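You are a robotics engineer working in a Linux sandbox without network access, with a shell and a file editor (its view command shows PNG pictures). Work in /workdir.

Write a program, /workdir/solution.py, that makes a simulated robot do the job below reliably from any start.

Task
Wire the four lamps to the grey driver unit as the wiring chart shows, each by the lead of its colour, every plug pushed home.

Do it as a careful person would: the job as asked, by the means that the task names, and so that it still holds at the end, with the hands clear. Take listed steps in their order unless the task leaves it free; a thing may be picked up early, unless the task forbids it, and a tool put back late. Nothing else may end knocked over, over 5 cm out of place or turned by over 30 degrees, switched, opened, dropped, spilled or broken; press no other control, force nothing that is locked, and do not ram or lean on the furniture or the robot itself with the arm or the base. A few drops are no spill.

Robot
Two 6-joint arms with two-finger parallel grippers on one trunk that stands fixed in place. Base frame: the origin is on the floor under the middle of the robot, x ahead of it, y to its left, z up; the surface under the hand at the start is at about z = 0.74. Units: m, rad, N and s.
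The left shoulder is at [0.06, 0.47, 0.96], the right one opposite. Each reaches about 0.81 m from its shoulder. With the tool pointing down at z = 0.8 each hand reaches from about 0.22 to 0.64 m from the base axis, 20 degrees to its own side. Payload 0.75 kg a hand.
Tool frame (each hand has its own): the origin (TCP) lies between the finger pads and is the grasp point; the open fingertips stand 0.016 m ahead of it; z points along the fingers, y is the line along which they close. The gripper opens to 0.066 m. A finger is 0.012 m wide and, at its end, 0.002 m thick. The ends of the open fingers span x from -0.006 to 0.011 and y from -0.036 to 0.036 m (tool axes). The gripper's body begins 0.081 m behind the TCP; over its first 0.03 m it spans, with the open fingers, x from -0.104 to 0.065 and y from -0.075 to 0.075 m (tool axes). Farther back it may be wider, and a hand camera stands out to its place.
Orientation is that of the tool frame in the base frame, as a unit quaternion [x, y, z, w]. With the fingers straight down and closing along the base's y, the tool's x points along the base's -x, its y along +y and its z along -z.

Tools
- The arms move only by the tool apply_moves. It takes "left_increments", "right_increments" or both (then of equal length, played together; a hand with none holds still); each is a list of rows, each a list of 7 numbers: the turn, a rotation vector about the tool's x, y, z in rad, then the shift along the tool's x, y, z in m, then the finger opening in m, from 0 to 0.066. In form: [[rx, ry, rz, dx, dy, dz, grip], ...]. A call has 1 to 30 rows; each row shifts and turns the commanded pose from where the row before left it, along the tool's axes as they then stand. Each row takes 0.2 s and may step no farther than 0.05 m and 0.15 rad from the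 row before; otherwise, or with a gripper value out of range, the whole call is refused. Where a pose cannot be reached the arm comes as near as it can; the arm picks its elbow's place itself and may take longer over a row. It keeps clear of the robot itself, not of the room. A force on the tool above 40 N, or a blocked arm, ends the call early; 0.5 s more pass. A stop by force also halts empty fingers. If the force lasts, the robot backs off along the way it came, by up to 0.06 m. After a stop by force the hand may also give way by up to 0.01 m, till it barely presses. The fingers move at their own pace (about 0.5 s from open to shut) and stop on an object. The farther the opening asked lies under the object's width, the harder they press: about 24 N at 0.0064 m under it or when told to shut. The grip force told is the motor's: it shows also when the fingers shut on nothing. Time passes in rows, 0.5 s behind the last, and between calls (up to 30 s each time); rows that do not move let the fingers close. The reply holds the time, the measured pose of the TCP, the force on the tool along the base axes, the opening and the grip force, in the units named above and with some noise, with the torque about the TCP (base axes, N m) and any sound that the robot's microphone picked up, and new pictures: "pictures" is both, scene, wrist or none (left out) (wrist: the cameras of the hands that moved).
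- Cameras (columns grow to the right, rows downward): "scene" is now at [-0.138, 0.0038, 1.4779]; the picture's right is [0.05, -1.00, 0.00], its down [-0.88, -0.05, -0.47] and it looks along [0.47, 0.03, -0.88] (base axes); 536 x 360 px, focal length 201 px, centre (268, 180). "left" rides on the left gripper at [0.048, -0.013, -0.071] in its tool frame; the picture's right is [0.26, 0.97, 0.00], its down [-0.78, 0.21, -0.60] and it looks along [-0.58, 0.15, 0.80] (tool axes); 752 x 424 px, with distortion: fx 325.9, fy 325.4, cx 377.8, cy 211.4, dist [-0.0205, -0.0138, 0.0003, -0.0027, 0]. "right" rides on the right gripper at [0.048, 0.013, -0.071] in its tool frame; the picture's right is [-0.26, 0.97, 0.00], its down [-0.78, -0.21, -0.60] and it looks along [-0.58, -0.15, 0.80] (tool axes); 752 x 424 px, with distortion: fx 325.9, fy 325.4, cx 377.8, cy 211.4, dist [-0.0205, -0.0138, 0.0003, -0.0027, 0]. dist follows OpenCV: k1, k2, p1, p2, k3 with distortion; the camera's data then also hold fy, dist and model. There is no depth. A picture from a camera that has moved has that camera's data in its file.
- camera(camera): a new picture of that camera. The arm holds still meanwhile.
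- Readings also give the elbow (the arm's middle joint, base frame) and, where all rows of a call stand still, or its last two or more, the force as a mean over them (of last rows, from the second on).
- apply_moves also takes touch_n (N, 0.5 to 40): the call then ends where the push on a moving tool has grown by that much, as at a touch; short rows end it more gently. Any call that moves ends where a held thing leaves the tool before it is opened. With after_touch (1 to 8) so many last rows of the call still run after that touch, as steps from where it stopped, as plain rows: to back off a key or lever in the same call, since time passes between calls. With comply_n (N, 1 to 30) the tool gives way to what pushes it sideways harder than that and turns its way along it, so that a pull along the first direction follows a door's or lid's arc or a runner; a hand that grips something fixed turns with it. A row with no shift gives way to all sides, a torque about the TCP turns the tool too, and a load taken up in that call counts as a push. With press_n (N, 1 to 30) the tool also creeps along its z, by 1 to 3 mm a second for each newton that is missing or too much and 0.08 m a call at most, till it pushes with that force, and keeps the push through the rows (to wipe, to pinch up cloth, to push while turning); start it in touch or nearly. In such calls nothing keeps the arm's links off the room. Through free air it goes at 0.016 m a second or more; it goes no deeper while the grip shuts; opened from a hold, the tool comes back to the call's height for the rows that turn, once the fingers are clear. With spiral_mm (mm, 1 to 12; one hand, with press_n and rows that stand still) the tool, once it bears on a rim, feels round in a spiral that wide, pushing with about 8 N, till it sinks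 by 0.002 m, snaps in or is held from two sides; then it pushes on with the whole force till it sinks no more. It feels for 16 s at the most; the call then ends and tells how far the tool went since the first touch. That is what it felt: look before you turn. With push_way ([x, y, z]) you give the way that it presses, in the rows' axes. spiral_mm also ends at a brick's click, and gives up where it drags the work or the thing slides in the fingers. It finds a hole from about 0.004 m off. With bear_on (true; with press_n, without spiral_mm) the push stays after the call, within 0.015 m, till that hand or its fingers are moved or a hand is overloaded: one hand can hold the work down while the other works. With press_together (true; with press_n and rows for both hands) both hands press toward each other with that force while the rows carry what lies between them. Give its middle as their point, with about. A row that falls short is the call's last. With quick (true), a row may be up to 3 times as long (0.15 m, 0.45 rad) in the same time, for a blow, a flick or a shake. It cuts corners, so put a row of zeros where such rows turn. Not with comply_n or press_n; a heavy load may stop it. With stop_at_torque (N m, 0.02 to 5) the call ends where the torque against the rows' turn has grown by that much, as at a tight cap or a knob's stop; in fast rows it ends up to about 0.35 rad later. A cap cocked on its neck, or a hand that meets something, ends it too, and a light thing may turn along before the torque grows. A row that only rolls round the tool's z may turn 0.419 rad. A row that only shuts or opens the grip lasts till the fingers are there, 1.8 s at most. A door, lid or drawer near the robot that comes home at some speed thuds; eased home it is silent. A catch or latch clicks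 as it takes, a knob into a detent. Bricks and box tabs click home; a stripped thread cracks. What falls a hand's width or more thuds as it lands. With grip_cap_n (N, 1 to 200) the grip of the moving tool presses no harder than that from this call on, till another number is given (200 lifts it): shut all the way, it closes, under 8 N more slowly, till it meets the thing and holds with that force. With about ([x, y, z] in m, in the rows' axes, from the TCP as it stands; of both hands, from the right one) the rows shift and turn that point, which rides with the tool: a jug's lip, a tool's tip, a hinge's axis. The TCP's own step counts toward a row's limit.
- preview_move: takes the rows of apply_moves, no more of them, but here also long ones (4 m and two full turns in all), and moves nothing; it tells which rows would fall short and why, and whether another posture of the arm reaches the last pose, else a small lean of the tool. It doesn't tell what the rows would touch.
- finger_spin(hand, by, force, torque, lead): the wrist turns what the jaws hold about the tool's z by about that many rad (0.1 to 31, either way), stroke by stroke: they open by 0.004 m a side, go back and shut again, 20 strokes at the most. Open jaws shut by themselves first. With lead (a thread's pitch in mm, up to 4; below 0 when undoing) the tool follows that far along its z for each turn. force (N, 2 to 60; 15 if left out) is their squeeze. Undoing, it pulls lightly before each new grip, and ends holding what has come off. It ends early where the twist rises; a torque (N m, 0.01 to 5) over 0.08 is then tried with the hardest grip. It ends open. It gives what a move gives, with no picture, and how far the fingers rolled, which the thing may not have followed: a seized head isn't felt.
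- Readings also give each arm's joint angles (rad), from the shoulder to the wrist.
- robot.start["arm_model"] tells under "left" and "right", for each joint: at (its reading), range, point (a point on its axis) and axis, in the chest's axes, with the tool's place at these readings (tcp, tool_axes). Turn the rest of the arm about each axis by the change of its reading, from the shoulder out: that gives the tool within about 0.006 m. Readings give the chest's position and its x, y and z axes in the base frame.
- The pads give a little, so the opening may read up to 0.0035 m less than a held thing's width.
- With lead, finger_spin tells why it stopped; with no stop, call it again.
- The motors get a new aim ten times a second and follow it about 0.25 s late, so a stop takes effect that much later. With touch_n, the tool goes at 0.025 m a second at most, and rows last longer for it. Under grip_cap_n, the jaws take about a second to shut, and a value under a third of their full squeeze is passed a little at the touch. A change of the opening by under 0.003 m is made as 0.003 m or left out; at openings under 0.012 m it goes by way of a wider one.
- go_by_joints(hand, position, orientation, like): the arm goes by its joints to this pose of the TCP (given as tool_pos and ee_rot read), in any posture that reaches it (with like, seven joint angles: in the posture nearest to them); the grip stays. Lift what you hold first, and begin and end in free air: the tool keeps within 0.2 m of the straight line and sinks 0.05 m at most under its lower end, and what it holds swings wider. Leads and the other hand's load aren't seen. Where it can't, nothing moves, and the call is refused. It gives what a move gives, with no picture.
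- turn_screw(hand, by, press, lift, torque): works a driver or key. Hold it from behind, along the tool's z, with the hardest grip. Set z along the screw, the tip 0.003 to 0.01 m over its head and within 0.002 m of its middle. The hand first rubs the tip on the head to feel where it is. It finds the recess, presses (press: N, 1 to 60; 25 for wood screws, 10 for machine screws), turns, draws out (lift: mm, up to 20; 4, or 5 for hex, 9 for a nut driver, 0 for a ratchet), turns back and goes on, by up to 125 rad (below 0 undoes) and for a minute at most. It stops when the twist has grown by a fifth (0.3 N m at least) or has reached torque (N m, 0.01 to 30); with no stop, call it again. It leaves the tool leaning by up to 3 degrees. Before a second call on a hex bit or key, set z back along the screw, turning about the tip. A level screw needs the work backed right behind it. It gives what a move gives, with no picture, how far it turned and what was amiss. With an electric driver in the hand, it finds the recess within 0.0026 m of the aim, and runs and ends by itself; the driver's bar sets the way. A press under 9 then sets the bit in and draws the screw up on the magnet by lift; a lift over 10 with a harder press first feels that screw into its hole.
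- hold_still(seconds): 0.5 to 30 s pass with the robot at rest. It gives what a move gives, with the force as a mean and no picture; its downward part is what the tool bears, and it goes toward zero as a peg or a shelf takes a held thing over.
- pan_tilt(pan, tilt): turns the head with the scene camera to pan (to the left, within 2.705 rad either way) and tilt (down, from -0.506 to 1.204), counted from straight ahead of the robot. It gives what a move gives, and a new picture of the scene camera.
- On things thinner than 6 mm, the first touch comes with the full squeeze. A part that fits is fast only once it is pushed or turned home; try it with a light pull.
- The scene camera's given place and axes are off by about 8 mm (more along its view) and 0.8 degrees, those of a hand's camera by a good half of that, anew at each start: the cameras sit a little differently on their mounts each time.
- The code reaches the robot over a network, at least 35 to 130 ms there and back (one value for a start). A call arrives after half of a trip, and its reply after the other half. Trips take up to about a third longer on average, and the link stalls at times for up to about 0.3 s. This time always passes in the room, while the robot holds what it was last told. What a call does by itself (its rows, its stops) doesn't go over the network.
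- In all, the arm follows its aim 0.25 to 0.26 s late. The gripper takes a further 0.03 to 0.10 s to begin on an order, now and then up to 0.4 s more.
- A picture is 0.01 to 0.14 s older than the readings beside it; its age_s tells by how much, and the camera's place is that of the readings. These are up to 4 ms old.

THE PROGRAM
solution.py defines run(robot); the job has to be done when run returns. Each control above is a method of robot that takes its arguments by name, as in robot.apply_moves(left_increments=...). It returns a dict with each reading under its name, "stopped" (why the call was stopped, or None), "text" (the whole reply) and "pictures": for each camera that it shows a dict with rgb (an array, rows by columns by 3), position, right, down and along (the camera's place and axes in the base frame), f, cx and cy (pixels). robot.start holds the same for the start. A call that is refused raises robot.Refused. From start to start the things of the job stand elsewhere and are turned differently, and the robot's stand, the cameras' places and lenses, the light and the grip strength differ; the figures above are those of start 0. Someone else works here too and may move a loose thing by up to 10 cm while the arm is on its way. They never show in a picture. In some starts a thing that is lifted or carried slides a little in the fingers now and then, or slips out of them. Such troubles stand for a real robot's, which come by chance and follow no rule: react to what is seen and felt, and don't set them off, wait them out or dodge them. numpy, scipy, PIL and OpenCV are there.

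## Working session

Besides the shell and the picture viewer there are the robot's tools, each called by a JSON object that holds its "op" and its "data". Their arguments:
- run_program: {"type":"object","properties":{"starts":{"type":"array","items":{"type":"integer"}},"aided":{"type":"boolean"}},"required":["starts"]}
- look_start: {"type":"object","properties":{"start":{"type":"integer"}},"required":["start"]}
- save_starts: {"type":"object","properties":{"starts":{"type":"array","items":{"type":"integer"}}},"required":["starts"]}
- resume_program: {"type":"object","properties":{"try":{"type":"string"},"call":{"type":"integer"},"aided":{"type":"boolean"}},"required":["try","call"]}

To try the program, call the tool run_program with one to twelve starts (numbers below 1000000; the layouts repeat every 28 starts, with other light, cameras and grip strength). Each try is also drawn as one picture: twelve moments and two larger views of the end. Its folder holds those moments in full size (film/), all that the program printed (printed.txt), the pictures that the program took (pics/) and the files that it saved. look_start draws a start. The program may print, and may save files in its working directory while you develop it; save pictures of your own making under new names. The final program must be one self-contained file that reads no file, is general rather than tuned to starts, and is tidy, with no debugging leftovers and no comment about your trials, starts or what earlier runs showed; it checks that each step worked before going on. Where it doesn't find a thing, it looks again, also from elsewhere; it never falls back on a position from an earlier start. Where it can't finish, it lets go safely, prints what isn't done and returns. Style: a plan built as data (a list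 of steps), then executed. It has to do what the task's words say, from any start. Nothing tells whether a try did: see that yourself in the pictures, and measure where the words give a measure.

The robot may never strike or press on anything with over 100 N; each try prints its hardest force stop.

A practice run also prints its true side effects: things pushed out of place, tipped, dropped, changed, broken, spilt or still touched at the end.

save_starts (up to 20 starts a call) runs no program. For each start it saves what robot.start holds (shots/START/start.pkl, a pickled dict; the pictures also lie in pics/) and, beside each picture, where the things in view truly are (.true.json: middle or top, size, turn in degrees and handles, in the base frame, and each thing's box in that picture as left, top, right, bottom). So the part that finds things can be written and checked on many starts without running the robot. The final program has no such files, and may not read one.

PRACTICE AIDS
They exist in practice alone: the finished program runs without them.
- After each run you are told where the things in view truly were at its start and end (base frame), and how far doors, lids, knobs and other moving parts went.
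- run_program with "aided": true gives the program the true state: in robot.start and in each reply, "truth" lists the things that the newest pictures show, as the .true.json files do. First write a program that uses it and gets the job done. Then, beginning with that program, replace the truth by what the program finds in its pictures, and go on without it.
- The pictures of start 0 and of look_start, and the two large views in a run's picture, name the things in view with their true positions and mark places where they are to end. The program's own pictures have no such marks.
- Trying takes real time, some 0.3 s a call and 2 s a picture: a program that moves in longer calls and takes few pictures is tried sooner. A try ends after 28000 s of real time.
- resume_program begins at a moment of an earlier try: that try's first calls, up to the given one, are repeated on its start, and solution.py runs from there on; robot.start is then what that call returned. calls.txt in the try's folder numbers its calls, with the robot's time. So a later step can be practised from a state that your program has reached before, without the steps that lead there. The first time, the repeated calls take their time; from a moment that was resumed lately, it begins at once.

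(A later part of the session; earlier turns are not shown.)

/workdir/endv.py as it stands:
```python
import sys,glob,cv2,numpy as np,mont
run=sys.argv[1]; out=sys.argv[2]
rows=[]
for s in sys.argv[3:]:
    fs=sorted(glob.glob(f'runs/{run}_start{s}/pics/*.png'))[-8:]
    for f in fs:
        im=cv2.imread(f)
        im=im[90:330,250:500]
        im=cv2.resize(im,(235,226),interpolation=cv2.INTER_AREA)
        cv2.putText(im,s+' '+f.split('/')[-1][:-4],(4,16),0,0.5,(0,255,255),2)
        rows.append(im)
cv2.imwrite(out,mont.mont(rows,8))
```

{"op": "run_program", "data": {"starts": [105,107,109,110,111,112,113,114,115,116,117,118]}}

```text
start 105: the program ran to its end; ended at 830 s after 506 calls; force stops 0; side effects: none; picture: runs/029_start105/film.png
truly, at the start (base frame, m): blue lead middle [0.262, 0.064, 0.743]; blue plug middle [0.299, 0.254, 0.746], turned -147.0 degrees; blue plug middle [0.221, -0.124, 0.746], turned -65.0 degrees; red lead middle [0.397, 0.062, 0.745]; red plug middle [0.375, 0.254, 0.746], turned -144.0 degrees; red plug middle [0.431, -0.127, 0.746], turned -54.0 degrees; green lead middle [0.376, 0.067, 0.743]; green plug middle [0.413, 0.256, 0.746], turned -134.0 degrees; green plug middle [0.335, -0.121, 0.746], turned -57.0 degrees; yellow lead middle [0.371, -0.064, 0.743]; yellow plug middle [0.403, 0.126, 0.746], turned -152.0 degrees; yellow plug middle [0.335, -0.254, 0.746], turned -60.0 degrees; frosted lens middle [0.378, 0.33, 0.746], turned -90.0 degrees; reflector middle [0.288, 0.385, 0.75], turned -90.0 degrees; bezel middle [0.488, 0.365, 0.75], turned -90.0 degrees; brown mailer left inner wall middle [0.343, -0.377, 0.741], turned to 0.0 degrees (shut 90.0, open 0.0)
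truly, at the end (base frame, m): blue lead middle [0.396, 0.076, 0.77]; blue plug middle [0.488, 0.185, 0.782], turned 47.0 degrees; blue plug middle [0.488, -0.033, 0.782], turned 89.0 degrees; red lead middle [0.382, 0.076, 0.762]; red plug middle [0.487, 0.115, 0.781], turned -167.0 degrees; red plug middle [0.487, 0.038, 0.782], turned 92.0 degrees; green lead middle [0.387, -0.141, 0.762]; green plug middle [0.487, -0.069, 0.782], turned 142.0 degrees; green plug middle [0.488, -0.215, 0.782], turned 100.0 degrees; yellow lead middle [0.387, -0.071, 0.762]; yellow plug middle [0.487, 0.003, 0.782], turned -87.0 degrees; yellow plug middle [0.487, -0.145, 0.782], turned -144.0 degrees; reflector middle [0.288, 0.385, 0.75], turned -90.0 degrees; brown mailer left wall top middle [0.343, -0.414, 0.741], turned to 0.0 degrees (shut 90.0, open 0.0); brown mailer left inner wall middle [0.343, -0.377, 0.741], turned to 0.0 degrees (shut 90.0, open 0.0); brown mailer left outer wall middle [0.343, -0.452, 0.741], turned to -0.0 degrees (shut 90.0, open 0.0)
truly, parts that move: brown mailer left inner wall turns from 90 (shut) to 0 (open) degrees: 0 at the start, 0 to 0 on the way, 0 at the end; brown mailer left wall top turns from 90 (shut) to 0 (open) degrees: 0 at the start, 0 to 0 on the way, 0 at the end; brown mailer left outer wall turns from 90 (shut) to 0 (open) degrees: -0 at the start, -0 to -0 on the way, -0 at the end; brown mailer left front ear turns from 90 (shut) to 0 (open) degrees: -0 at the start, -0 to -0 on the way, -0 at the end; socket lid turns from 0 (shut) to 115 (open) degrees: -0 at the start, -0 to -0 on the way, -0 at the end
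Gave up a move of the yellow lead (plug in): the fingers do not get down beside the plug.

start 107: the program ran to its end; ended at 754 s after 444 calls; force stops 0; side effects: none; picture: runs/029_start107/film.png
truly, at the start (base frame, m): red lead middle [0.324, -0.157, 0.743]; red plug middle [0.29, 0.033, 0.746], turned -120.0 degrees; red plug middle [0.354, -0.347, 0.746], turned -41.0 degrees; green lead middle [0.428, -0.157, 0.744]; green plug middle [0.443, 0.035, 0.746], turned -24.0 degrees; green plug middle [0.408, -0.348, 0.746], turned -167.0 degrees; yellow lead middle [0.427, -0.129, 0.743]; yellow plug middle [0.392, 0.06, 0.746], turned -135.0 degrees; yellow plug middle [0.457, -0.32, 0.746], turned -40.0 degrees; frosted lens middle [0.378, 0.28, 0.746], turned -90.0 degrees; socket lid middle [0.522, -0.405, 0.794], turned to -0.0 degrees (shut 0.0, open 115.0); brown mailer left inner wall middle [0.343, -0.427, 0.741], turned to 0.0 degrees (shut 90.0, open 0.0); red sample socket middle [0.518, -0.405, 0.768], turned -90.0 degrees; brown mailer left wall top middle [0.343, -0.464, 0.741], turned to 0.0 degrees (shut 90.0, open 0.0); reflector middle [0.288, 0.335, 0.75], turned -90.0 degrees; bezel middle [0.488, 0.315, 0.75], turned -90.0 degrees
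truly, at the end (base frame, m): blue lead middle [0.397, 0.025, 0.768]; blue plug middle [0.488, 0.135, 0.782], turned -122.0 degrees; blue plug middle [0.488, -0.083, 0.782], turned -79.0 degrees; red lead middle [0.382, 0.026, 0.763]; red plug middle [0.488, 0.065, 0.782], turned 98.0 degrees; red plug middle [0.487, -0.012, 0.782], turned 94.0 degrees; green lead middle [0.39, -0.175, 0.762]; green plug middle [0.487, -0.119, 0.782], turned 76.0 degrees; yellow lead middle [0.393, -0.138, 0.762]; yellow plug middle [0.487, -0.047, 0.782], turned -59.0 degrees; heat sink middle [0.398, 0.415, 0.763], turned -90.0 degrees; reflector middle [0.288, 0.335, 0.75], turned -90.0 degrees; brown mailer left inner wall middle [0.343, -0.427, 0.741], turned to 0.0 degrees (shut 90.0, open 0.0); brown mailer left wall top middle [0.343, -0.464, 0.741], turned to 0.0 degrees (shut 90.0, open 0.0); led module middle [0.288, 0.505, 0.744], turned -90.0 degrees; brown mailer left outer wall middle [0.343, -0.502, 0.741], turned to -0.0 degrees (shut 90.0, open 0.0)
truly, parts that move: socket lid turns from 0 (shut) to 115 (open) degrees: -0 at the start, -0 to -0 on the way, -0 at the end; brown mailer left inner wall turns from 90 (shut) to 0 (open) degrees: 0 at the start, 0 to 0 on the way, 0 at the end; brown mailer left wall top turns from 90 (shut) to 0 (open) degrees: 0 at the start, 0 to 0 on the way, 0 at the end; brown mailer left outer wall turns from 90 (shut) to 0 (open) degrees: -0 at the start, -0 to -0 on the way, -0 at the end; brown mailer left front ear turns from 90 (shut) to 0 (open) degrees: -0 at the start, -0 to -0 on the way, -0 at the end; brown mailer left back ear turns from 90 (shut) to 0 (open) degrees: 0 at the start, 0 to 0 on the way, 0 at the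 end; brown mailer left lid wing turns from 90 (shut) to 0 (open) degrees: 0 at the start, 0 to 0 on the way, 0 at the end

start 109: the program ran to its end; ended at 687 s after 400 calls; force stops 0; side effects: none; picture: runs/029_start109/film.png
truly, at the start (base frame, m): blue lead middle [0.212, 0.083, 0.743]; red lead middle [0.329, 0.062, 0.743]; red plug middle [0.366, 0.252, 0.746], turned -141.0 degrees; red plug middle [0.288, -0.126, 0.746], turned -62.0 degrees; green lead middle [0.386, -0.095, 0.743]; green plug middle [0.43, 0.092, 0.746], turned -136.0 degrees; green plug middle [0.337, -0.282, 0.746], turned -61.0 degrees; yellow lead middle [0.414, -0.036, 0.744]; yellow plug middle [0.412, 0.158, 0.746], turned -138.0 degrees; yellow plug middle [0.459, -0.224, 0.746], turned -40.0 degrees; frosted lens middle [0.378, 0.33, 0.746], turned -90.0 degrees; reflector middle [0.288, 0.385, 0.75], turned -90.0 degrees; bezel middle [0.488, 0.365, 0.75], turned -90.0 degrees; socket lid middle [0.522, -0.355, 0.794], turned to -0.0 degrees (shut 0.0, open 115.0); brown mailer left inner wall middle [0.343, -0.377, 0.741], turned to 0.0 degrees (shut 90.0, open 0.0); heat sink middle [0.398, 0.465, 0.763], turned -90.0 degrees
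truly, at the end (base frame, m): blue lead middle [0.396, 0.076, 0.769]; blue plug middle [0.487, 0.185, 0.782], turned -61.0 degrees; blue plug middle [0.487, -0.032, 0.782], turned -98.0 degrees; red lead middle [0.382, 0.076, 0.763]; red plug middle [0.487, 0.115, 0.782], turned 7.0 degrees; red plug middle [0.487, 0.039, 0.782], turned -125.0 degrees; green lead middle [0.387, -0.14, 0.764]; green plug middle [0.488, -0.069, 0.782], turned 103.0 degrees; green plug middle [0.487, -0.215, 0.783], turned -180.0 degrees; yellow lead middle [0.388, -0.073, 0.76]; yellow plug middle [0.487, 0.003, 0.782], turned 91.0 degrees; yellow plug middle [0.488, -0.145, 0.782], turned 87.0 degrees; reflector middle [0.288, 0.385, 0.75], turned -90.0 degrees; brown mailer left wall top middle [0.343, -0.414, 0.741], turned to 0.0 degrees (shut 90.0, open 0.0); brown mailer left inner wall middle [0.343, -0.377, 0.741], turned to 0.0 degrees (shut 90.0, open 0.0); brown mailer left outer wall middle [0.343, -0.452, 0.741], turned to -0.0 degrees (shut 90.0, open 0.0)
truly, parts that move: socket lid turns from 0 (shut) to 115 (open) degrees: -0 at the start, -0 to -0 on the way, -0 at the end; brown mailer left inner wall turns from 90 (shut) to 0 (open) degrees: 0 at the start, 0 to 0 on the way, 0 at the end; brown mailer left wall top turns from 90 (shut) to 0 (open) degrees: 0 at the start, 0 to 0 on the way, 0 at the end; brown mailer left outer wall turns from 90 (shut) to 0 (open) degrees: -0 at the start, -0 to -0 on the way, -0 at the end; brown mailer left front ear turns from 90 (shut) to 0 (open) degrees: -0 at the start, -0 to -0 on the way, -0 at the end; brown mailer left back ear turns from 90 (shut) to 0 (open) degrees: 0 at the start, 0 to 0 on the way, 0 at the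 end

start 110: the program ran to its end; ended at 727 s after 420 calls; force stops 0; side effects: none; picture: runs/029_start110/film.png
truly, at the start (base frame, m): blue lead middle [0.355, 0.052, 0.744]; blue plug middle [0.377, 0.244, 0.746], turned -136.0 degrees; blue plug middle [0.318, -0.138, 0.746], turned 21.0 degrees; red lead middle [0.29, -0.056, 0.743]; red plug middle [0.276, 0.136, 0.746], turned -126.0 degrees; red plug middle [0.299, -0.249, 0.746], turned -47.0 degrees; green lead middle [0.334, 0.034, 0.743]; green plug middle [0.312, 0.223, 0.746], turned 172.0 degrees; green plug middle [0.364, -0.151, 0.746], turned -24.0 degrees; yellow lead middle [0.47, -0.1, 0.743]; yellow plug middle [0.43, 0.088, 0.746], turned -123.0 degrees; yellow plug middle [0.511, -0.289, 0.746], turned 104.0 degrees; frosted lens middle [0.378, 0.33, 0.746], turned -90.0 degrees; socket lid middle [0.522, -0.355, 0.794], turned to -0.0 degrees (shut 0.0, open 115.0); brown mailer left inner wall middle [0.343, -0.377, 0.741], turned to 0.0 degrees (shut 90.0, open 0.0); reflector middle [0.288, 0.385, 0.75], turned -90.0 degrees
truly, at the end (base frame, m): blue lead middle [0.397, 0.078, 0.765]; blue plug middle [0.487, -0.032, 0.782], turned -85.0 degrees; red lead middle [0.382, 0.075, 0.764]; red plug middle [0.487, 0.115, 0.783], turned -35.0 degrees; red plug middle [0.487, 0.038, 0.782], turned 93.0 degrees; green lead middle [0.387, -0.14, 0.764]; green plug middle [0.487, -0.068, 0.782], turned 88.0 degrees; yellow lead middle [0.388, -0.072, 0.761]; yellow plug middle [0.487, 0.003, 0.782], turned -83.0 degrees; reflector middle [0.288, 0.385, 0.75], turned -90.0 degrees; brown mailer left wall top middle [0.343, -0.414, 0.741], turned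 to 0.0 degrees (shut 90.0, open 0.0); brown mailer left inner wall middle [0.343, -0.377, 0.741], turned to 0.0 degrees (shut 90.0, open 0.0); brown mailer left outer wall middle [0.343, -0.452, 0.741], turned to -0.0 degrees (shut 90.0, open 0.0); heat sink middle [0.398, 0.465, 0.763], turned -90.0 degrees; brown mailer left front ear middle [0.256, -0.466, 0.741], turned to -0.0 degrees (shut 90.0, open 0.0); frosted lens middle [0.378, 0.33, 0.746], turned -90.0 degrees
truly, parts that move: socket lid turns from 0 (shut) to 115 (open) degrees: -0 at the start, -0 to -0 on the way, -0 at the end; brown mailer left inner wall turns from 90 (shut) to 0 (open) degrees: 0 at the start, 0 to 0 on the way, 0 at the end; brown mailer left wall top turns from 90 (shut) to 0 (open) degrees: 0 at the start, 0 to 0 on the way, 0 at the end; brown mailer left outer wall turns from 90 (shut) to 0 (open) degrees: -0 at the start, -0 to -0 on the way, -0 at the end; brown mailer left front ear turns from 90 (shut) to 0 (open) degrees: -0 at the start, -0 to -0 on the way, -0 at the end; brown mailer left back ear turns from 90 (shut) to 0 (open) degrees: 0 at the start, 0 to 0 on the way, 0 at the end; brown mailer left lid wing turns from 90 (shut) to 0 (open) degrees: 0 at the start, 0 to 0 on the way, 0 at the end
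Gave up a move of the yellow lead (plug in): the fingers do not get down beside the plug.

start 111: the program ran to its end; ended at 795 s after 484 calls; force stops 0; side effects: none; picture: runs/029_start111/film.png
truly, at the start (base frame, m): blue lead middle [0.23, -0.003, 0.743]; blue plug middle [0.244, 0.189, 0.746], turned -140.0 degrees; red lead middle [0.308, -0.057, 0.743]; red plug middle [0.298, 0.135, 0.746], turned -127.0 degrees; red plug middle [0.314, -0.25, 0.746], turned -48.0 degrees; green lead middle [0.329, 0.153, 0.743]; green plug middle [0.319, 0.346, 0.746], turned -119.0 degrees; green plug middle [0.336, -0.04, 0.746], turned -44.0 degrees; yellow lead middle [0.414, 0.078, 0.743]; yellow plug middle [0.403, 0.271, 0.746], turned -132.0 degrees; yellow plug middle [0.421, -0.114, 0.746], turned -47.0 degrees; frosted lens middle [0.378, 0.38, 0.746], turned -90.0 degrees; bezel middle [0.488, 0.415, 0.75], turned -90.0 degrees; brown mailer left inner wall middle [0.343, -0.327, 0.741], turned to 0.0 degrees (shut 90.0, open 0.0); socket lid middle [0.522, -0.305, 0.794], turned to -0.0 degrees (shut 0.0, open 115.0); reflector middle [0.288, 0.435, 0.75], turned -90.0 degrees
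truly, at the end (base frame, m): blue lead middle [0.396, 0.126, 0.77]; blue plug middle [0.488, 0.017, 0.782], turned 92.0 degrees; red lead middle [0.382, 0.126, 0.764]; red plug middle [0.487, 0.165, 0.783], turned 3.0 degrees; red plug middle [0.487, 0.089, 0.782], turned 89.0 degrees; green lead middle [0.414, -0.103, 0.77]; green plug middle [0.487, -0.02, 0.782], turned 99.0 degrees; yellow lead middle [0.396, -0.047, 0.76]; yellow plug middle [0.487, 0.053, 0.782], turned -133.0 degrees; yellow plug middle [0.488, -0.095, 0.782], turned 67.0 degrees; brown mailer left outer wall middle [0.343, -0.402, 0.741], turned to -0.0 degrees (shut 90.0, open 0.0); reflector middle [0.288, 0.435, 0.75], turned -90.0 degrees; brown mailer left front ear middle [0.256, -0.416, 0.741], turned to -0.0 degrees (shut 90.0, open 0.0); brown mailer left wall top middle [0.343, -0.364, 0.741], turned to 0.0 degrees (shut 90.0, open 0.0); frosted lens middle [0.378, 0.38, 0.746], turned -90.0 degrees; brown mailer left inner wall middle [0.343, -0.327, 0.741], turned to 0.0 degrees (shut 90.0, open 0.0)
truly, parts that move: brown mailer left inner wall turns from 90 (shut) to 0 (open) degrees: 0 at the start, 0 to 0 on the way, 0 at the end; socket lid turns from 0 (shut) to 115 (open) degrees: -0 at the start, -0 to -0 on the way, -0 at the end; brown mailer left outer wall turns from 90 (shut) to 0 (open) degrees: -0 at the start, -0 to -0 on the way, -0 at the end; brown mailer left front ear turns from 90 (shut) to 0 (open) degrees: -0 at the start, -0 to -0 on the way, -0 at the end; brown mailer left wall top turns from 90 (shut) to 0 (open) degrees: 0 at the start, 0 to 0 on the way, 0 at the end; brown mailer left back ear turns from 90 (shut) to 0 (open) degrees: 0 at the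 start, 0 to 0 on the way, 0 at the end
Gave up a move of the red lead (press): the fingers do not hold the plug or its cable alone.

start 112: the program ran to its end; ended at 689 s after 418 calls; force stops 0; side effects: none; picture: runs/029_start112/film.png
truly, at the start (base frame, m): blue lead middle [0.322, 0.12, 0.745]; blue plug middle [0.328, 0.313, 0.746], turned -127.0 degrees; blue plug middle [0.327, -0.073, 0.746], turned -112.0 degrees; red lead middle [0.269, -0.079, 0.743]; red plug middle [0.319, 0.107, 0.746], turned -131.0 degrees; green lead middle [0.368, -0.037, 0.743]; green plug middle [0.373, 0.155, 0.746], turned -124.0 degrees; green plug middle [0.359, -0.23, 0.746], turned -49.0 degrees; yellow lead middle [0.431, 0.107, 0.743]; yellow plug middle [0.466, 0.296, 0.746], turned -146.0 degrees; yellow plug middle [0.391, -0.082, 0.746], turned -61.0 degrees; socket lid middle [0.522, -0.305, 0.794], turned to -0.0 degrees (shut 0.0, open 115.0); brown mailer left inner wall middle [0.343, -0.327, 0.741], turned to 0.0 degrees (shut 90.0, open 0.0); red sample socket middle [0.518, -0.305, 0.768], turned -90.0 degrees; frosted lens middle [0.378, 0.38, 0.746], turned -90.0 degrees; brown mailer left wall top middle [0.343, -0.364, 0.741], turned to 0.0 degrees (shut 90.0, open 0.0)
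truly, at the end (base frame, m): blue lead middle [0.4, 0.136, 0.768]; blue plug middle [0.487, 0.017, 0.782], turned 89.0 degrees; red lead middle [0.382, 0.127, 0.764]; red plug middle [0.487, 0.165, 0.782], turned 7.0 degrees; red plug middle [0.487, 0.089, 0.782], turned -177.0 degrees; green lead middle [0.393, -0.068, 0.762]; green plug middle [0.487, -0.018, 0.782], turned 86.0 degrees; green plug middle [0.487, -0.163, 0.782], turned -136.0 degrees; yellow lead middle [0.391, -0.036, 0.764]; yellow plug middle [0.487, 0.053, 0.782], turned 89.0 degrees; yellow plug middle [0.487, -0.094, 0.783], turned -157.0 degrees; reflector middle [0.288, 0.435, 0.75], turned -90.0 degrees; brown mailer left outer wall middle [0.343, -0.403, 0.742], turned to 0.1 degrees (shut 90.0, open 0.0); brown mailer left front ear middle [0.256, -0.417, 0.741], turned to -0.0 degrees (shut 90.0, open 0.0); brown mailer left wall top middle [0.343, -0.365, 0.742], turned to 0.0 degrees (shut 90.0, open 0.0); frosted lens middle [0.378, 0.38, 0.746], turned -90.0 degrees
truly, parts that move: socket lid turns from 0 (shut) to 115 (open) degrees: -0 at the start, -0 to -0 on the way, -0 at the end; brown mailer left inner wall turns from 90 (shut) to 0 (open) degrees: 0 at the start, 0 to 0 on the way, 0 at the end; brown mailer left wall top turns from 90 (shut) to 0 (open) degrees: 0 at the start, 0 to 0 on the way, 0 at the end; brown mailer left outer wall turns from 90 (shut) to 0 (open) degrees: -0 at the start, -0 to 0.1 on the way, 0.1 at the end; brown mailer left front ear turns from 90 (shut) to 0 (open) degrees: -0 at the start, -0 to -0 on the way, -0 at the end; brown mailer left back ear turns from 90 (shut) to 0 (open) degrees: 0 at the start, 0 to 0 on the way, 0 at the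 end
Gave up a move of the blue lead (plug in): the fingers do not hold the plug or its cable alone.

start 113: the program ran to its end; ended at 668 s after 402 calls; force stops 0; side effects: none; picture: runs/029_start113/film.png
truly, at the start (base frame, m): blue lead middle [0.253, -0.011, 0.743]; blue plug middle [0.252, 0.182, 0.746], turned -135.0 degrees; blue plug middle [0.25, -0.204, 0.746], turned -53.0 degrees; red lead middle [0.303, 0.003, 0.743]; red plug middle [0.283, 0.195, 0.746], turned -124.0 degrees; red plug middle [0.318, -0.189, 0.746], turned -45.0 degrees; green lead middle [0.37, -0.146, 0.743]; green plug middle [0.355, 0.047, 0.746], turned -118.0 degrees; green plug middle [0.38, -0.338, 0.746], turned -43.0 degrees; yellow lead middle [0.429, 0.037, 0.743]; yellow plug middle [0.473, 0.225, 0.746], turned -149.0 degrees; yellow plug middle [0.38, -0.149, 0.746], turned -64.0 degrees; socket lid middle [0.522, -0.405, 0.794], turned to -0.0 degrees (shut 0.0, open 115.0); red sample socket middle [0.518, -0.405, 0.768], turned -90.0 degrees; brown mailer left inner wall middle [0.343, -0.427, 0.741], turned to 0.0 degrees (shut 90.0, open 0.0); brown mailer left wall top middle [0.343, -0.464, 0.741], turned to 0.0 degrees (shut 90.0, open 0.0)
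truly, at the end (base frame, m): blue lead middle [0.396, 0.025, 0.77]; blue plug middle [0.487, 0.135, 0.783], turned 4.0 degrees; blue plug middle [0.488, -0.083, 0.782], turned -96.0 degrees; red lead middle [0.382, 0.024, 0.764]; red plug middle [0.487, 0.065, 0.782], turned 1.0 degrees; red plug middle [0.487, -0.012, 0.782], turned 93.0 degrees; green lead middle [0.387, -0.188, 0.764]; green plug middle [0.487, -0.119, 0.782], turned 39.0 degrees; green plug middle [0.488, -0.265, 0.782], turned -88.0 degrees; yellow lead middle [0.387, -0.12, 0.762]; yellow plug middle [0.487, -0.047, 0.782], turned 89.0 degrees; yellow plug middle [0.488, -0.195, 0.782], turned -83.0 degrees; reflector middle [0.288, 0.335, 0.75], turned -90.0 degrees; heat sink middle [0.398, 0.415, 0.763], turned -90.0 degrees; brown mailer left inner wall middle [0.343, -0.427, 0.741], turned to 0.0 degrees (shut 90.0, open 0.0); brown mailer left wall top middle [0.343, -0.464, 0.741], turned to 0.0 degrees (shut 90.0, open 0.0)
truly, parts that move: socket lid turns from 0 (shut) to 115 (open) degrees: -0 at the start, -0 to -0 on the way, -0 at the end; brown mailer left inner wall turns from 90 (shut) to 0 (open) degrees: 0 at the start, 0 to 0 on the way, 0 at the end; brown mailer left wall top turns from 90 (shut) to 0 (open) degrees: 0 at the start, 0 to 0 on the way, 0 at the end; brown mailer left outer wall turns from 90 (shut) to 0 (open) degrees: -0 at the start, -0 to -0 on the way, -0 at the end; brown mailer left front ear turns from 90 (shut) to 0 (open) degrees: -0 at the start, -0 to -0 on the way, -0 at the end

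start 114: the program ran to its end; ended at 673 s after 401 calls; force stops 0; side effects: none; picture: runs/029_start114/film.png
truly, at the start (base frame, m): blue lead middle [0.327, 0.169, 0.743]; blue plug middle [0.336, 0.361, 0.746], turned -131.0 degrees; blue plug middle [0.317, -0.024, 0.746], turned -67.0 degrees; red lead middle [0.41, 0.171, 0.743]; red plug middle [0.379, 0.361, 0.746], turned -159.0 degrees; red plug middle [0.435, -0.018, 0.746], turned -76.0 degrees; green lead middle [0.341, 0.036, 0.743]; green plug middle [0.353, 0.228, 0.746], turned -132.0 degrees; green plug middle [0.323, -0.156, 0.746], turned -55.0 degrees; yellow lead middle [0.413, 0.047, 0.744]; yellow plug middle [0.443, 0.233, 0.746], turned 111.0 degrees; yellow plug middle [0.364, -0.139, 0.746], turned -18.0 degrees; brown mailer left inner wall middle [0.343, -0.277, 0.741], turned to 0.0 degrees (shut 90.0, open 0.0); socket lid middle [0.522, -0.255, 0.794], turned to -0.0 degrees (shut 0.0, open 115.0); red sample socket middle [0.518, -0.255, 0.768], turned -90.0 degrees; brown mailer left wall top middle [0.343, -0.314, 0.741], turned to 0.0 degrees (shut 90.0, open 0.0)
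truly, at the end (base frame, m): blue lead middle [0.395, 0.181, 0.776]; blue plug middle [0.488, 0.067, 0.782], turned -79.0 degrees; blue plug middle [0.487, 0.285, 0.781], turned -14.0 degrees; red lead middle [0.396, 0.182, 0.764]; red plug middle [0.487, 0.139, 0.782], turned -155.0 degrees; green lead middle [0.387, -0.042, 0.763]; green plug middle [0.488, 0.031, 0.782], turned -41.0 degrees; green plug middle [0.487, -0.115, 0.782], turned 111.0 degrees; yellow lead middle [0.391, 0.044, 0.76]; yellow plug middle [0.487, 0.104, 0.782], turned -77.0 degrees; yellow plug middle [0.487, -0.045, 0.782], turned 111.0 degrees; brown mailer left front ear middle [0.256, -0.366, 0.741], turned to -0.0 degrees (shut 90.0, open 0.0); reflector middle [0.288, 0.485, 0.75], turned -90.0 degrees; brown mailer left outer wall middle [0.343, -0.352, 0.741], turned to -0.0 degrees (shut 90.0, open 0.0); frosted lens middle [0.378, 0.431, 0.746], turned -90.0 degrees; brown mailer front wall middle [0.255, -0.48, 0.741], turned to 0.0 degrees (shut 90.0, open 0.0)
truly, parts that move: brown mailer left inner wall turns from 90 (shut) to 0 (open) degrees: 0 at the start, 0 to 0 on the way, 0 at the end; socket lid turns from 0 (shut) to 115 (open) degrees: -0 at the start, -0 to -0 on the way, -0 at the end; brown mailer left wall top turns from 90 (shut) to 0 (open) degrees: 0 at the start, 0 to 0 on the way, 0 at the end; brown mailer left front ear turns from 90 (shut) to 0 (open) degrees: -0 at the start, -0 to -0 on the way, -0 at the end; brown mailer left outer wall turns from 90 (shut) to 0 (open) degrees: -0 at the start, -0 to -0 on the way, -0 at the end; brown mailer front wall turns from 90 (shut) to 0 (open) degrees: 0 at the start, 0 to 0 on the way, 0 at the end

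start 115: the program ran to its end; ended at 997 s after 663 calls; force stops 0; side effects: none; picture: runs/029_start115/film.png
truly, at the start (base frame, m): blue lead middle [0.366, 0.12, 0.743]; blue plug middle [0.354, 0.312, 0.746], turned -132.0 degrees; blue plug middle [0.374, -0.073, 0.746], turned -50.0 degrees; red lead middle [0.273, 0.136, 0.743]; red plug middle [0.239, 0.326, 0.746], turned -120.0 degrees; red plug middle [0.302, -0.055, 0.746], turned -26.0 degrees; green lead middle [0.31, -0.007, 0.743]; green plug middle [0.334, 0.186, 0.746], turned -109.0 degrees; green plug middle [0.264, -0.193, 0.746], turned -93.0 degrees; yellow lead middle [0.443, -0.01, 0.743]; yellow plug middle [0.455, 0.183, 0.746], turned -139.0 degrees; yellow plug middle [0.425, -0.202, 0.746], turned -54.0 degrees; frosted lens middle [0.378, 0.38, 0.746], turned -90.0 degrees; socket lid middle [0.522, -0.305, 0.794], turned to -0.0 degrees (shut 0.0, open 115.0); brown mailer left inner wall middle [0.343, -0.327, 0.741], turned to 0.0 degrees (shut 90.0, open 0.0); red sample socket middle [0.518, -0.305, 0.768], turned -90.0 degrees
truly, at the end (base frame, m): blue lead middle [0.436, 0.123, 0.766]; blue plug middle [0.487, 0.018, 0.782], turned 87.0 degrees; red lead middle [0.382, 0.127, 0.762]; red plug middle [0.487, 0.165, 0.782], turned 130.0 degrees; red plug middle [0.488, 0.089, 0.782], turned -85.0 degrees; green lead middle [0.387, -0.088, 0.763]; green plug middle [0.488, -0.019, 0.782], turned 87.0 degrees; yellow lead middle [0.406, 0.016, 0.761]; yellow plug middle [0.487, 0.053, 0.781], turned -179.0 degrees; yellow plug middle [0.488, -0.095, 0.782], turned 87.0 degrees; reflector middle [0.288, 0.435, 0.75], turned -90.0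 degrees; brown mailer left outer wall middle [0.343, -0.402, 0.741], turned to -0.0 degrees (shut 90.0, open 0.0); brown mailer left wall top middle [0.343, -0.364, 0.741], turned to 0.0 degrees (shut 90.0, open 0.0); brown mailer left front ear middle [0.256, -0.416, 0.741], turned to -0.0 degrees (shut 90.0, open 0.0); frosted lens middle [0.378, 0.38, 0.746], turned -90.0 degrees; brown mailer left inner wall middle [0.343, -0.327, 0.741], turned to 0.0 degrees (shut 90.0, open 0.0)
truly, parts that move: socket lid turns from 0 (shut) to 115 (open) degrees: -0 at the start, -0 to -0 on the way, -0 at the end; brown mailer left inner wall turns from 90 (shut) to 0 (open) degrees: 0 at the start, 0 to 0 on the way, 0 at the end; brown mailer left front ear turns from 90 (shut) to 0 (open) degrees: -0 at the start, -0 to -0 on the way, -0 at the end; brown mailer left outer wall turns from 90 (shut) to 0 (open) degrees: -0 at the start, -0 to -0 on the way, -0 at the end; brown mailer left wall top turns from 90 (shut) to 0 (open) degrees: 0 at the start, 0 to 0 on the way, 0 at the end; brown mailer left back ear turns from 90 (shut) to 0 (open) degrees: 0 at the start, 0 to 0 on the way, 0 at the end; brown mailer front wall turns from 90 (shut) to 0 (open) degrees: 0 at the start, 0 to 0 on the way, 0 at the end; brown mailer left lid wing turns from 90 (shut) to 0 (open) degrees: 0 at the start, 0 to 0 on the way, 0 at the end
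Gave up a move of the red lead (plug in): the pin does not go into its hole.

start 116: the program ran to its end; ended at 849 s after 495 calls; force stops 0; side effects: none; picture: runs/029_start116/film.png
truly, at the start (base frame, m): blue lead middle [0.301, 0.105, 0.743]; blue plug middle [0.28, 0.297, 0.746], turned -129.0 degrees; blue plug middle [0.318, -0.087, 0.746], turned -47.0 degrees; red lead middle [0.365, 0.113, 0.743]; red plug middle [0.35, 0.306, 0.746], turned -121.0 degrees; red plug middle [0.371, -0.079, 0.746], turned -61.0 degrees; green lead middle [0.378, -0.075, 0.743]; green plug middle [0.339, 0.114, 0.746], turned -89.0 degrees; green plug middle [0.431, -0.261, 0.746], turned -46.0 degrees; yellow lead middle [0.453, 0.131, 0.743]; yellow plug middle [0.457, 0.324, 0.746], turned -136.0 degrees; yellow plug middle [0.444, -0.062, 0.746], turned -52.0 degrees; brown mailer left inner wall middle [0.343, -0.327, 0.741], turned to 0.0 degrees (shut 90.0, open 0.0); socket lid middle [0.522, -0.305, 0.794], turned to -0.0 degrees (shut 0.0, open 115.0); red sample socket middle [0.518, -0.305, 0.768], turned -90.0 degrees; brown mailer left wall top middle [0.343, -0.364, 0.741], turned to 0.0 degrees (shut 90.0, open 0.0)
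truly, at the end (base frame, m): blue lead middle [0.398, 0.125, 0.766]; blue plug middle [0.488, 0.235, 0.782], turned -145.0 degrees; blue plug middle [0.488, 0.017, 0.782], turned -90.0 degrees; red lead middle [0.389, 0.124, 0.758]; red plug middle [0.487, 0.165, 0.782], turned 33.0 degrees; red plug middle [0.487, 0.089, 0.782], turned -26.0 degrees; green lead middle [0.387, -0.082, 0.765]; green plug middle [0.488, -0.019, 0.782], turned 38.0 degrees; green plug middle [0.488, -0.165, 0.782], turned -142.0 degrees; yellow lead middle [0.408, -0.018, 0.769]; yellow plug middle [0.487, -0.095, 0.782], turned -106.0 degrees; yellow plug middle [0.487, 0.053, 0.781], turned 1.0 degrees; reflector middle [0.288, 0.435, 0.75], turned -90.0 degrees; brown mailer left outer wall middle [0.343, -0.402, 0.741], turned to -0.0 degrees (shut 90.0, open 0.0); brown mailer left front ear middle [0.256, -0.416, 0.741], turned to -0.0 degrees (shut 90.0, open 0.0); brown mailer left wall top middle [0.343, -0.364, 0.741], turned to 0.0 degrees (shut 90.0, open 0.0)
truly, parts that move: brown mailer left inner wall turns from 90 (shut) to 0 (open) degrees: 0 at the start, 0 to 0 on the way, 0 at the end; socket lid turns from 0 (shut) to 115 (open) degrees: -0 at the start, -0 to -0 on the way, -0 at the end; brown mailer left wall top turns from 90 (shut) to 0 (open) degrees: 0 at the start, 0 to 0 on the way, 0 at the end; brown mailer left outer wall turns from 90 (shut) to 0 (open) degrees: -0 at the start, -0 to -0 on the way, -0 at the end; brown mailer left front ear turns from 90 (shut) to 0 (open) degrees: -0 at the start, -0 to -0 on the way, -0 at the end

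start 117: the program ran to its end; ended at 695 s after 405 calls; force stops 0; side effects: none; picture: runs/029_start117/film.png
truly, at the start (base frame, m): blue lead middle [0.243, -0.031, 0.743]; blue plug middle [0.261, 0.161, 0.746], turned -141.0 degrees; blue plug middle [0.221, -0.222, 0.746], turned -59.0 degrees; red lead middle [0.297, 0.087, 0.743]; red plug middle [0.312, 0.28, 0.746], turned -134.0 degrees; red plug middle [0.277, -0.104, 0.746], turned -56.0 degrees; green lead middle [0.435, 0.122, 0.743]; green plug middle [0.452, 0.314, 0.746], turned -109.0 degrees; green plug middle [0.421, -0.07, 0.746], turned -66.0 degrees; yellow lead middle [0.45, -0.036, 0.743]; yellow plug middle [0.449, 0.157, 0.746], turned -135.0 degrees; yellow plug middle [0.445, -0.228, 0.746], turned -51.0 degrees; frosted lens middle [0.378, 0.38, 0.746], turned -90.0 degrees; brown mailer left inner wall middle [0.343, -0.327, 0.741], turned to 0.0 degrees (shut 90.0, open 0.0); reflector middle [0.288, 0.435, 0.75], turned -90.0 degrees; socket lid middle [0.522, -0.305, 0.794], turned to -0.0 degrees (shut 0.0, open 115.0)
truly, at the end (base frame, m): blue lead middle [0.397, 0.124, 0.77]; blue plug middle [0.487, 0.235, 0.783], turned -5.0 degrees; blue plug middle [0.487, 0.016, 0.782], turned 96.0 degrees; red lead middle [0.382, 0.126, 0.762]; red plug middle [0.488, 0.165, 0.782], turned -53.0 degrees; red plug middle [0.487, 0.089, 0.782], turned 144.0 degrees; green lead middle [0.387, -0.089, 0.764]; green plug middle [0.488, -0.019, 0.782], turned 90.0 degrees; green plug middle [0.487, -0.164, 0.783], turned -173.0 degrees; yellow lead middle [0.451, -0.043, 0.763]; yellow plug middle [0.487, 0.053, 0.783], turned 9.0 degrees; yellow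 plug middle [0.487, -0.095, 0.782], turned -166.0 degrees; reflector middle [0.288, 0.435, 0.75], turned -90.0 degrees; brown mailer left front ear middle [0.256, -0.416, 0.741], turned to -0.0 degrees (shut 90.0, open 0.0); brown mailer left outer wall middle [0.343, -0.402, 0.741], turned to -0.0 degrees (shut 90.0, open 0.0); brown mailer left wall top middle [0.343, -0.364, 0.741], turned to 0.0 degrees (shut 90.0, open 0.0)
truly, parts that move: brown mailer left inner wall turns from 90 (shut) to 0 (open) degrees: 0 at the start, 0 to 0 on the way, 0 at the end; socket lid turns from 0 (shut) to 115 (open) degrees: -0 at the start, -0 to -0 on the way, -0 at the end; brown mailer left outer wall turns from 90 (shut) to 0 (open) degrees: -0 at the start, -0 to -0 on the way, -0 at the end; brown mailer left front ear turns from 90 (shut) to 0 (open) degrees: -0 at the start, -0 to -0 on the way, -0 at the end; brown mailer left wall top turns from 90 (shut) to 0 (open) degrees: 0 at the start, 0 to 0 on the way, 0 at the end

start 118: the program ran to its end; ended at 689 s after 402 calls; force stops 0; side effects: none; picture: runs/029_start118/film.png
truly, at the start (base frame, m): blue lead middle [0.232, 0.103, 0.743]; blue plug middle [0.218, 0.296, 0.746], turned -132.0 degrees; blue plug middle [0.242, -0.089, 0.746], turned -50.0 degrees; red lead middle [0.281, 0.085, 0.743]; red plug middle [0.28, 0.277, 0.746], turned -130.0 degrees; red plug middle [0.276, -0.108, 0.746], turned -51.0 degrees; green lead middle [0.355, 0.084, 0.744]; green plug middle [0.322, 0.269, 0.746], turned -166.0 degrees; green plug middle [0.424, -0.092, 0.746], turned 162.0 degrees; yellow lead middle [0.353, -0.014, 0.743]; yellow plug middle [0.373, 0.177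, 0.746], turned -141.0 degrees; yellow plug middle [0.329, -0.205, 0.746], turned -60.0 degrees; frosted lens middle [0.378, 0.38, 0.746], turned -90.0 degrees; bezel middle [0.488, 0.415, 0.75], turned -90.0 degrees; reflector middle [0.288, 0.435, 0.75], turned -90.0 degrees; brown mailer left inner wall middle [0.343, -0.327, 0.741], turned to 0.0 degrees (shut 90.0, open 0.0)
truly, at the end (base frame, m): blue lead middle [0.397, 0.125, 0.769]; blue plug middle [0.487, 0.017, 0.782], turned -95.0 degrees; red lead middle [0.382, 0.126, 0.762]; red plug middle [0.488, 0.165, 0.782], turned 126.0 degrees; red plug middle [0.487, 0.089, 0.782], turned 108.0 degrees; green lead middle [0.388, -0.082, 0.764]; green plug middle [0.487, -0.018, 0.782], turned 87.0 degrees; yellow lead middle [0.395, -0.046, 0.763]; yellow plug middle [0.488, 0.053, 0.782], turned 135.0 degrees; yellow plug middle [0.487, -0.095, 0.781], turned -3.0 degrees; reflector middle [0.288, 0.435, 0.75], turned -90.0 degrees; brown mailer left front ear middle [0.256, -0.416, 0.741], turned to -0.0 degrees (shut 90.0, open 0.0); brown mailer left outer wall middle [0.343, -0.402, 0.741], turned to -0.0 degrees (shut 90.0, open 0.0); brown mailer left wall top middle [0.343, -0.364, 0.741], turned to 0.0 degrees (shut 90.0, open 0.0); frosted lens middle [0.378, 0.38, 0.746], turned -90.0 degrees; brown mailer left inner wall middle [0.343, -0.327, 0.741], turned to 0.0 degrees (shut 90.0, open 0.0)
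truly, parts that move: brown mailer left inner wall turns from 90 (shut) to 0 (open) degrees: 0 at the start, 0 to 0 on the way, 0 at the end; brown mailer left outer wall turns from 90 (shut) to 0 (open) degrees: -0 at the start, -0 to -0 on the way, -0 at the end; brown mailer left front ear turns from 90 (shut) to 0 (open) degrees: -0 at the start, -0 to -0 on the way, -0 at the end; brown mailer left wall top turns from 90 (shut) to 0 (open) degrees: 0 at the start, 0 to 0 on the way, 0 at the end; socket lid turns from 0 (shut) to 115 (open) degrees: -0 at the start, -0 to -0 on the way, -0 at the end; brown mailer left back ear turns from 90 (shut) to 0 (open) degrees: 0 at the start, 0 to 0 on the way, 0 at the end; brown mailer front wall turns from 90 (shut) to 0 (open) degrees: 0 at the start, 0 to 0 on the way, 0 at the end
```

```bash
cd /workdir && python endv.py 029 v/a.png 105 107 109 110 111 112;python endv.py 029 v/b.png 113 114 115 116 117 118; grep -H . runs/028_*/printed.txt runs/029_*/printed.txt; grep -il "thud\|slip\|left the tool\|leaves the tool" runs/028_*/calls.txt runs/029_*/calls.txt; head -5 runs/029_start115/calls.txt; cmp solution.py final_028.py && echo same
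```

```text
runs/028_start99/printed.txt:Gave up a move of the blue lead (set aside): the plug is not where it was seen.
runs/028_start99/printed.txt:Gave up a move of the blue lead (set aside): the plug is not where it was seen.
runs/028_start99/printed.txt:Gave up a move of the blue lead (set aside): the plug is not where it was seen.
runs/029_start105/printed.txt:Gave up a move of the yellow lead (plug in): the fingers do not get down beside the plug.
runs/029_start110/printed.txt:Gave up a move of the yellow lead (plug in): the fingers do not get down beside the plug.
runs/029_start111/printed.txt:Gave up a move of the red lead (press): the fingers do not hold the plug or its cable alone.
runs/029_start112/printed.txt:Gave up a move of the blue lead (plug in): the fingers do not hold the plug or its cable alone.
runs/029_start115/printed.txt:Gave up a move of the red lead (plug in): the pin does not go into its hole.
1 2.5 s apply_moves
2 4.3 s apply_moves
3 5.1 s apply_moves
4 9.4 s apply_moves
5 10.1 s apply_moves
same
```

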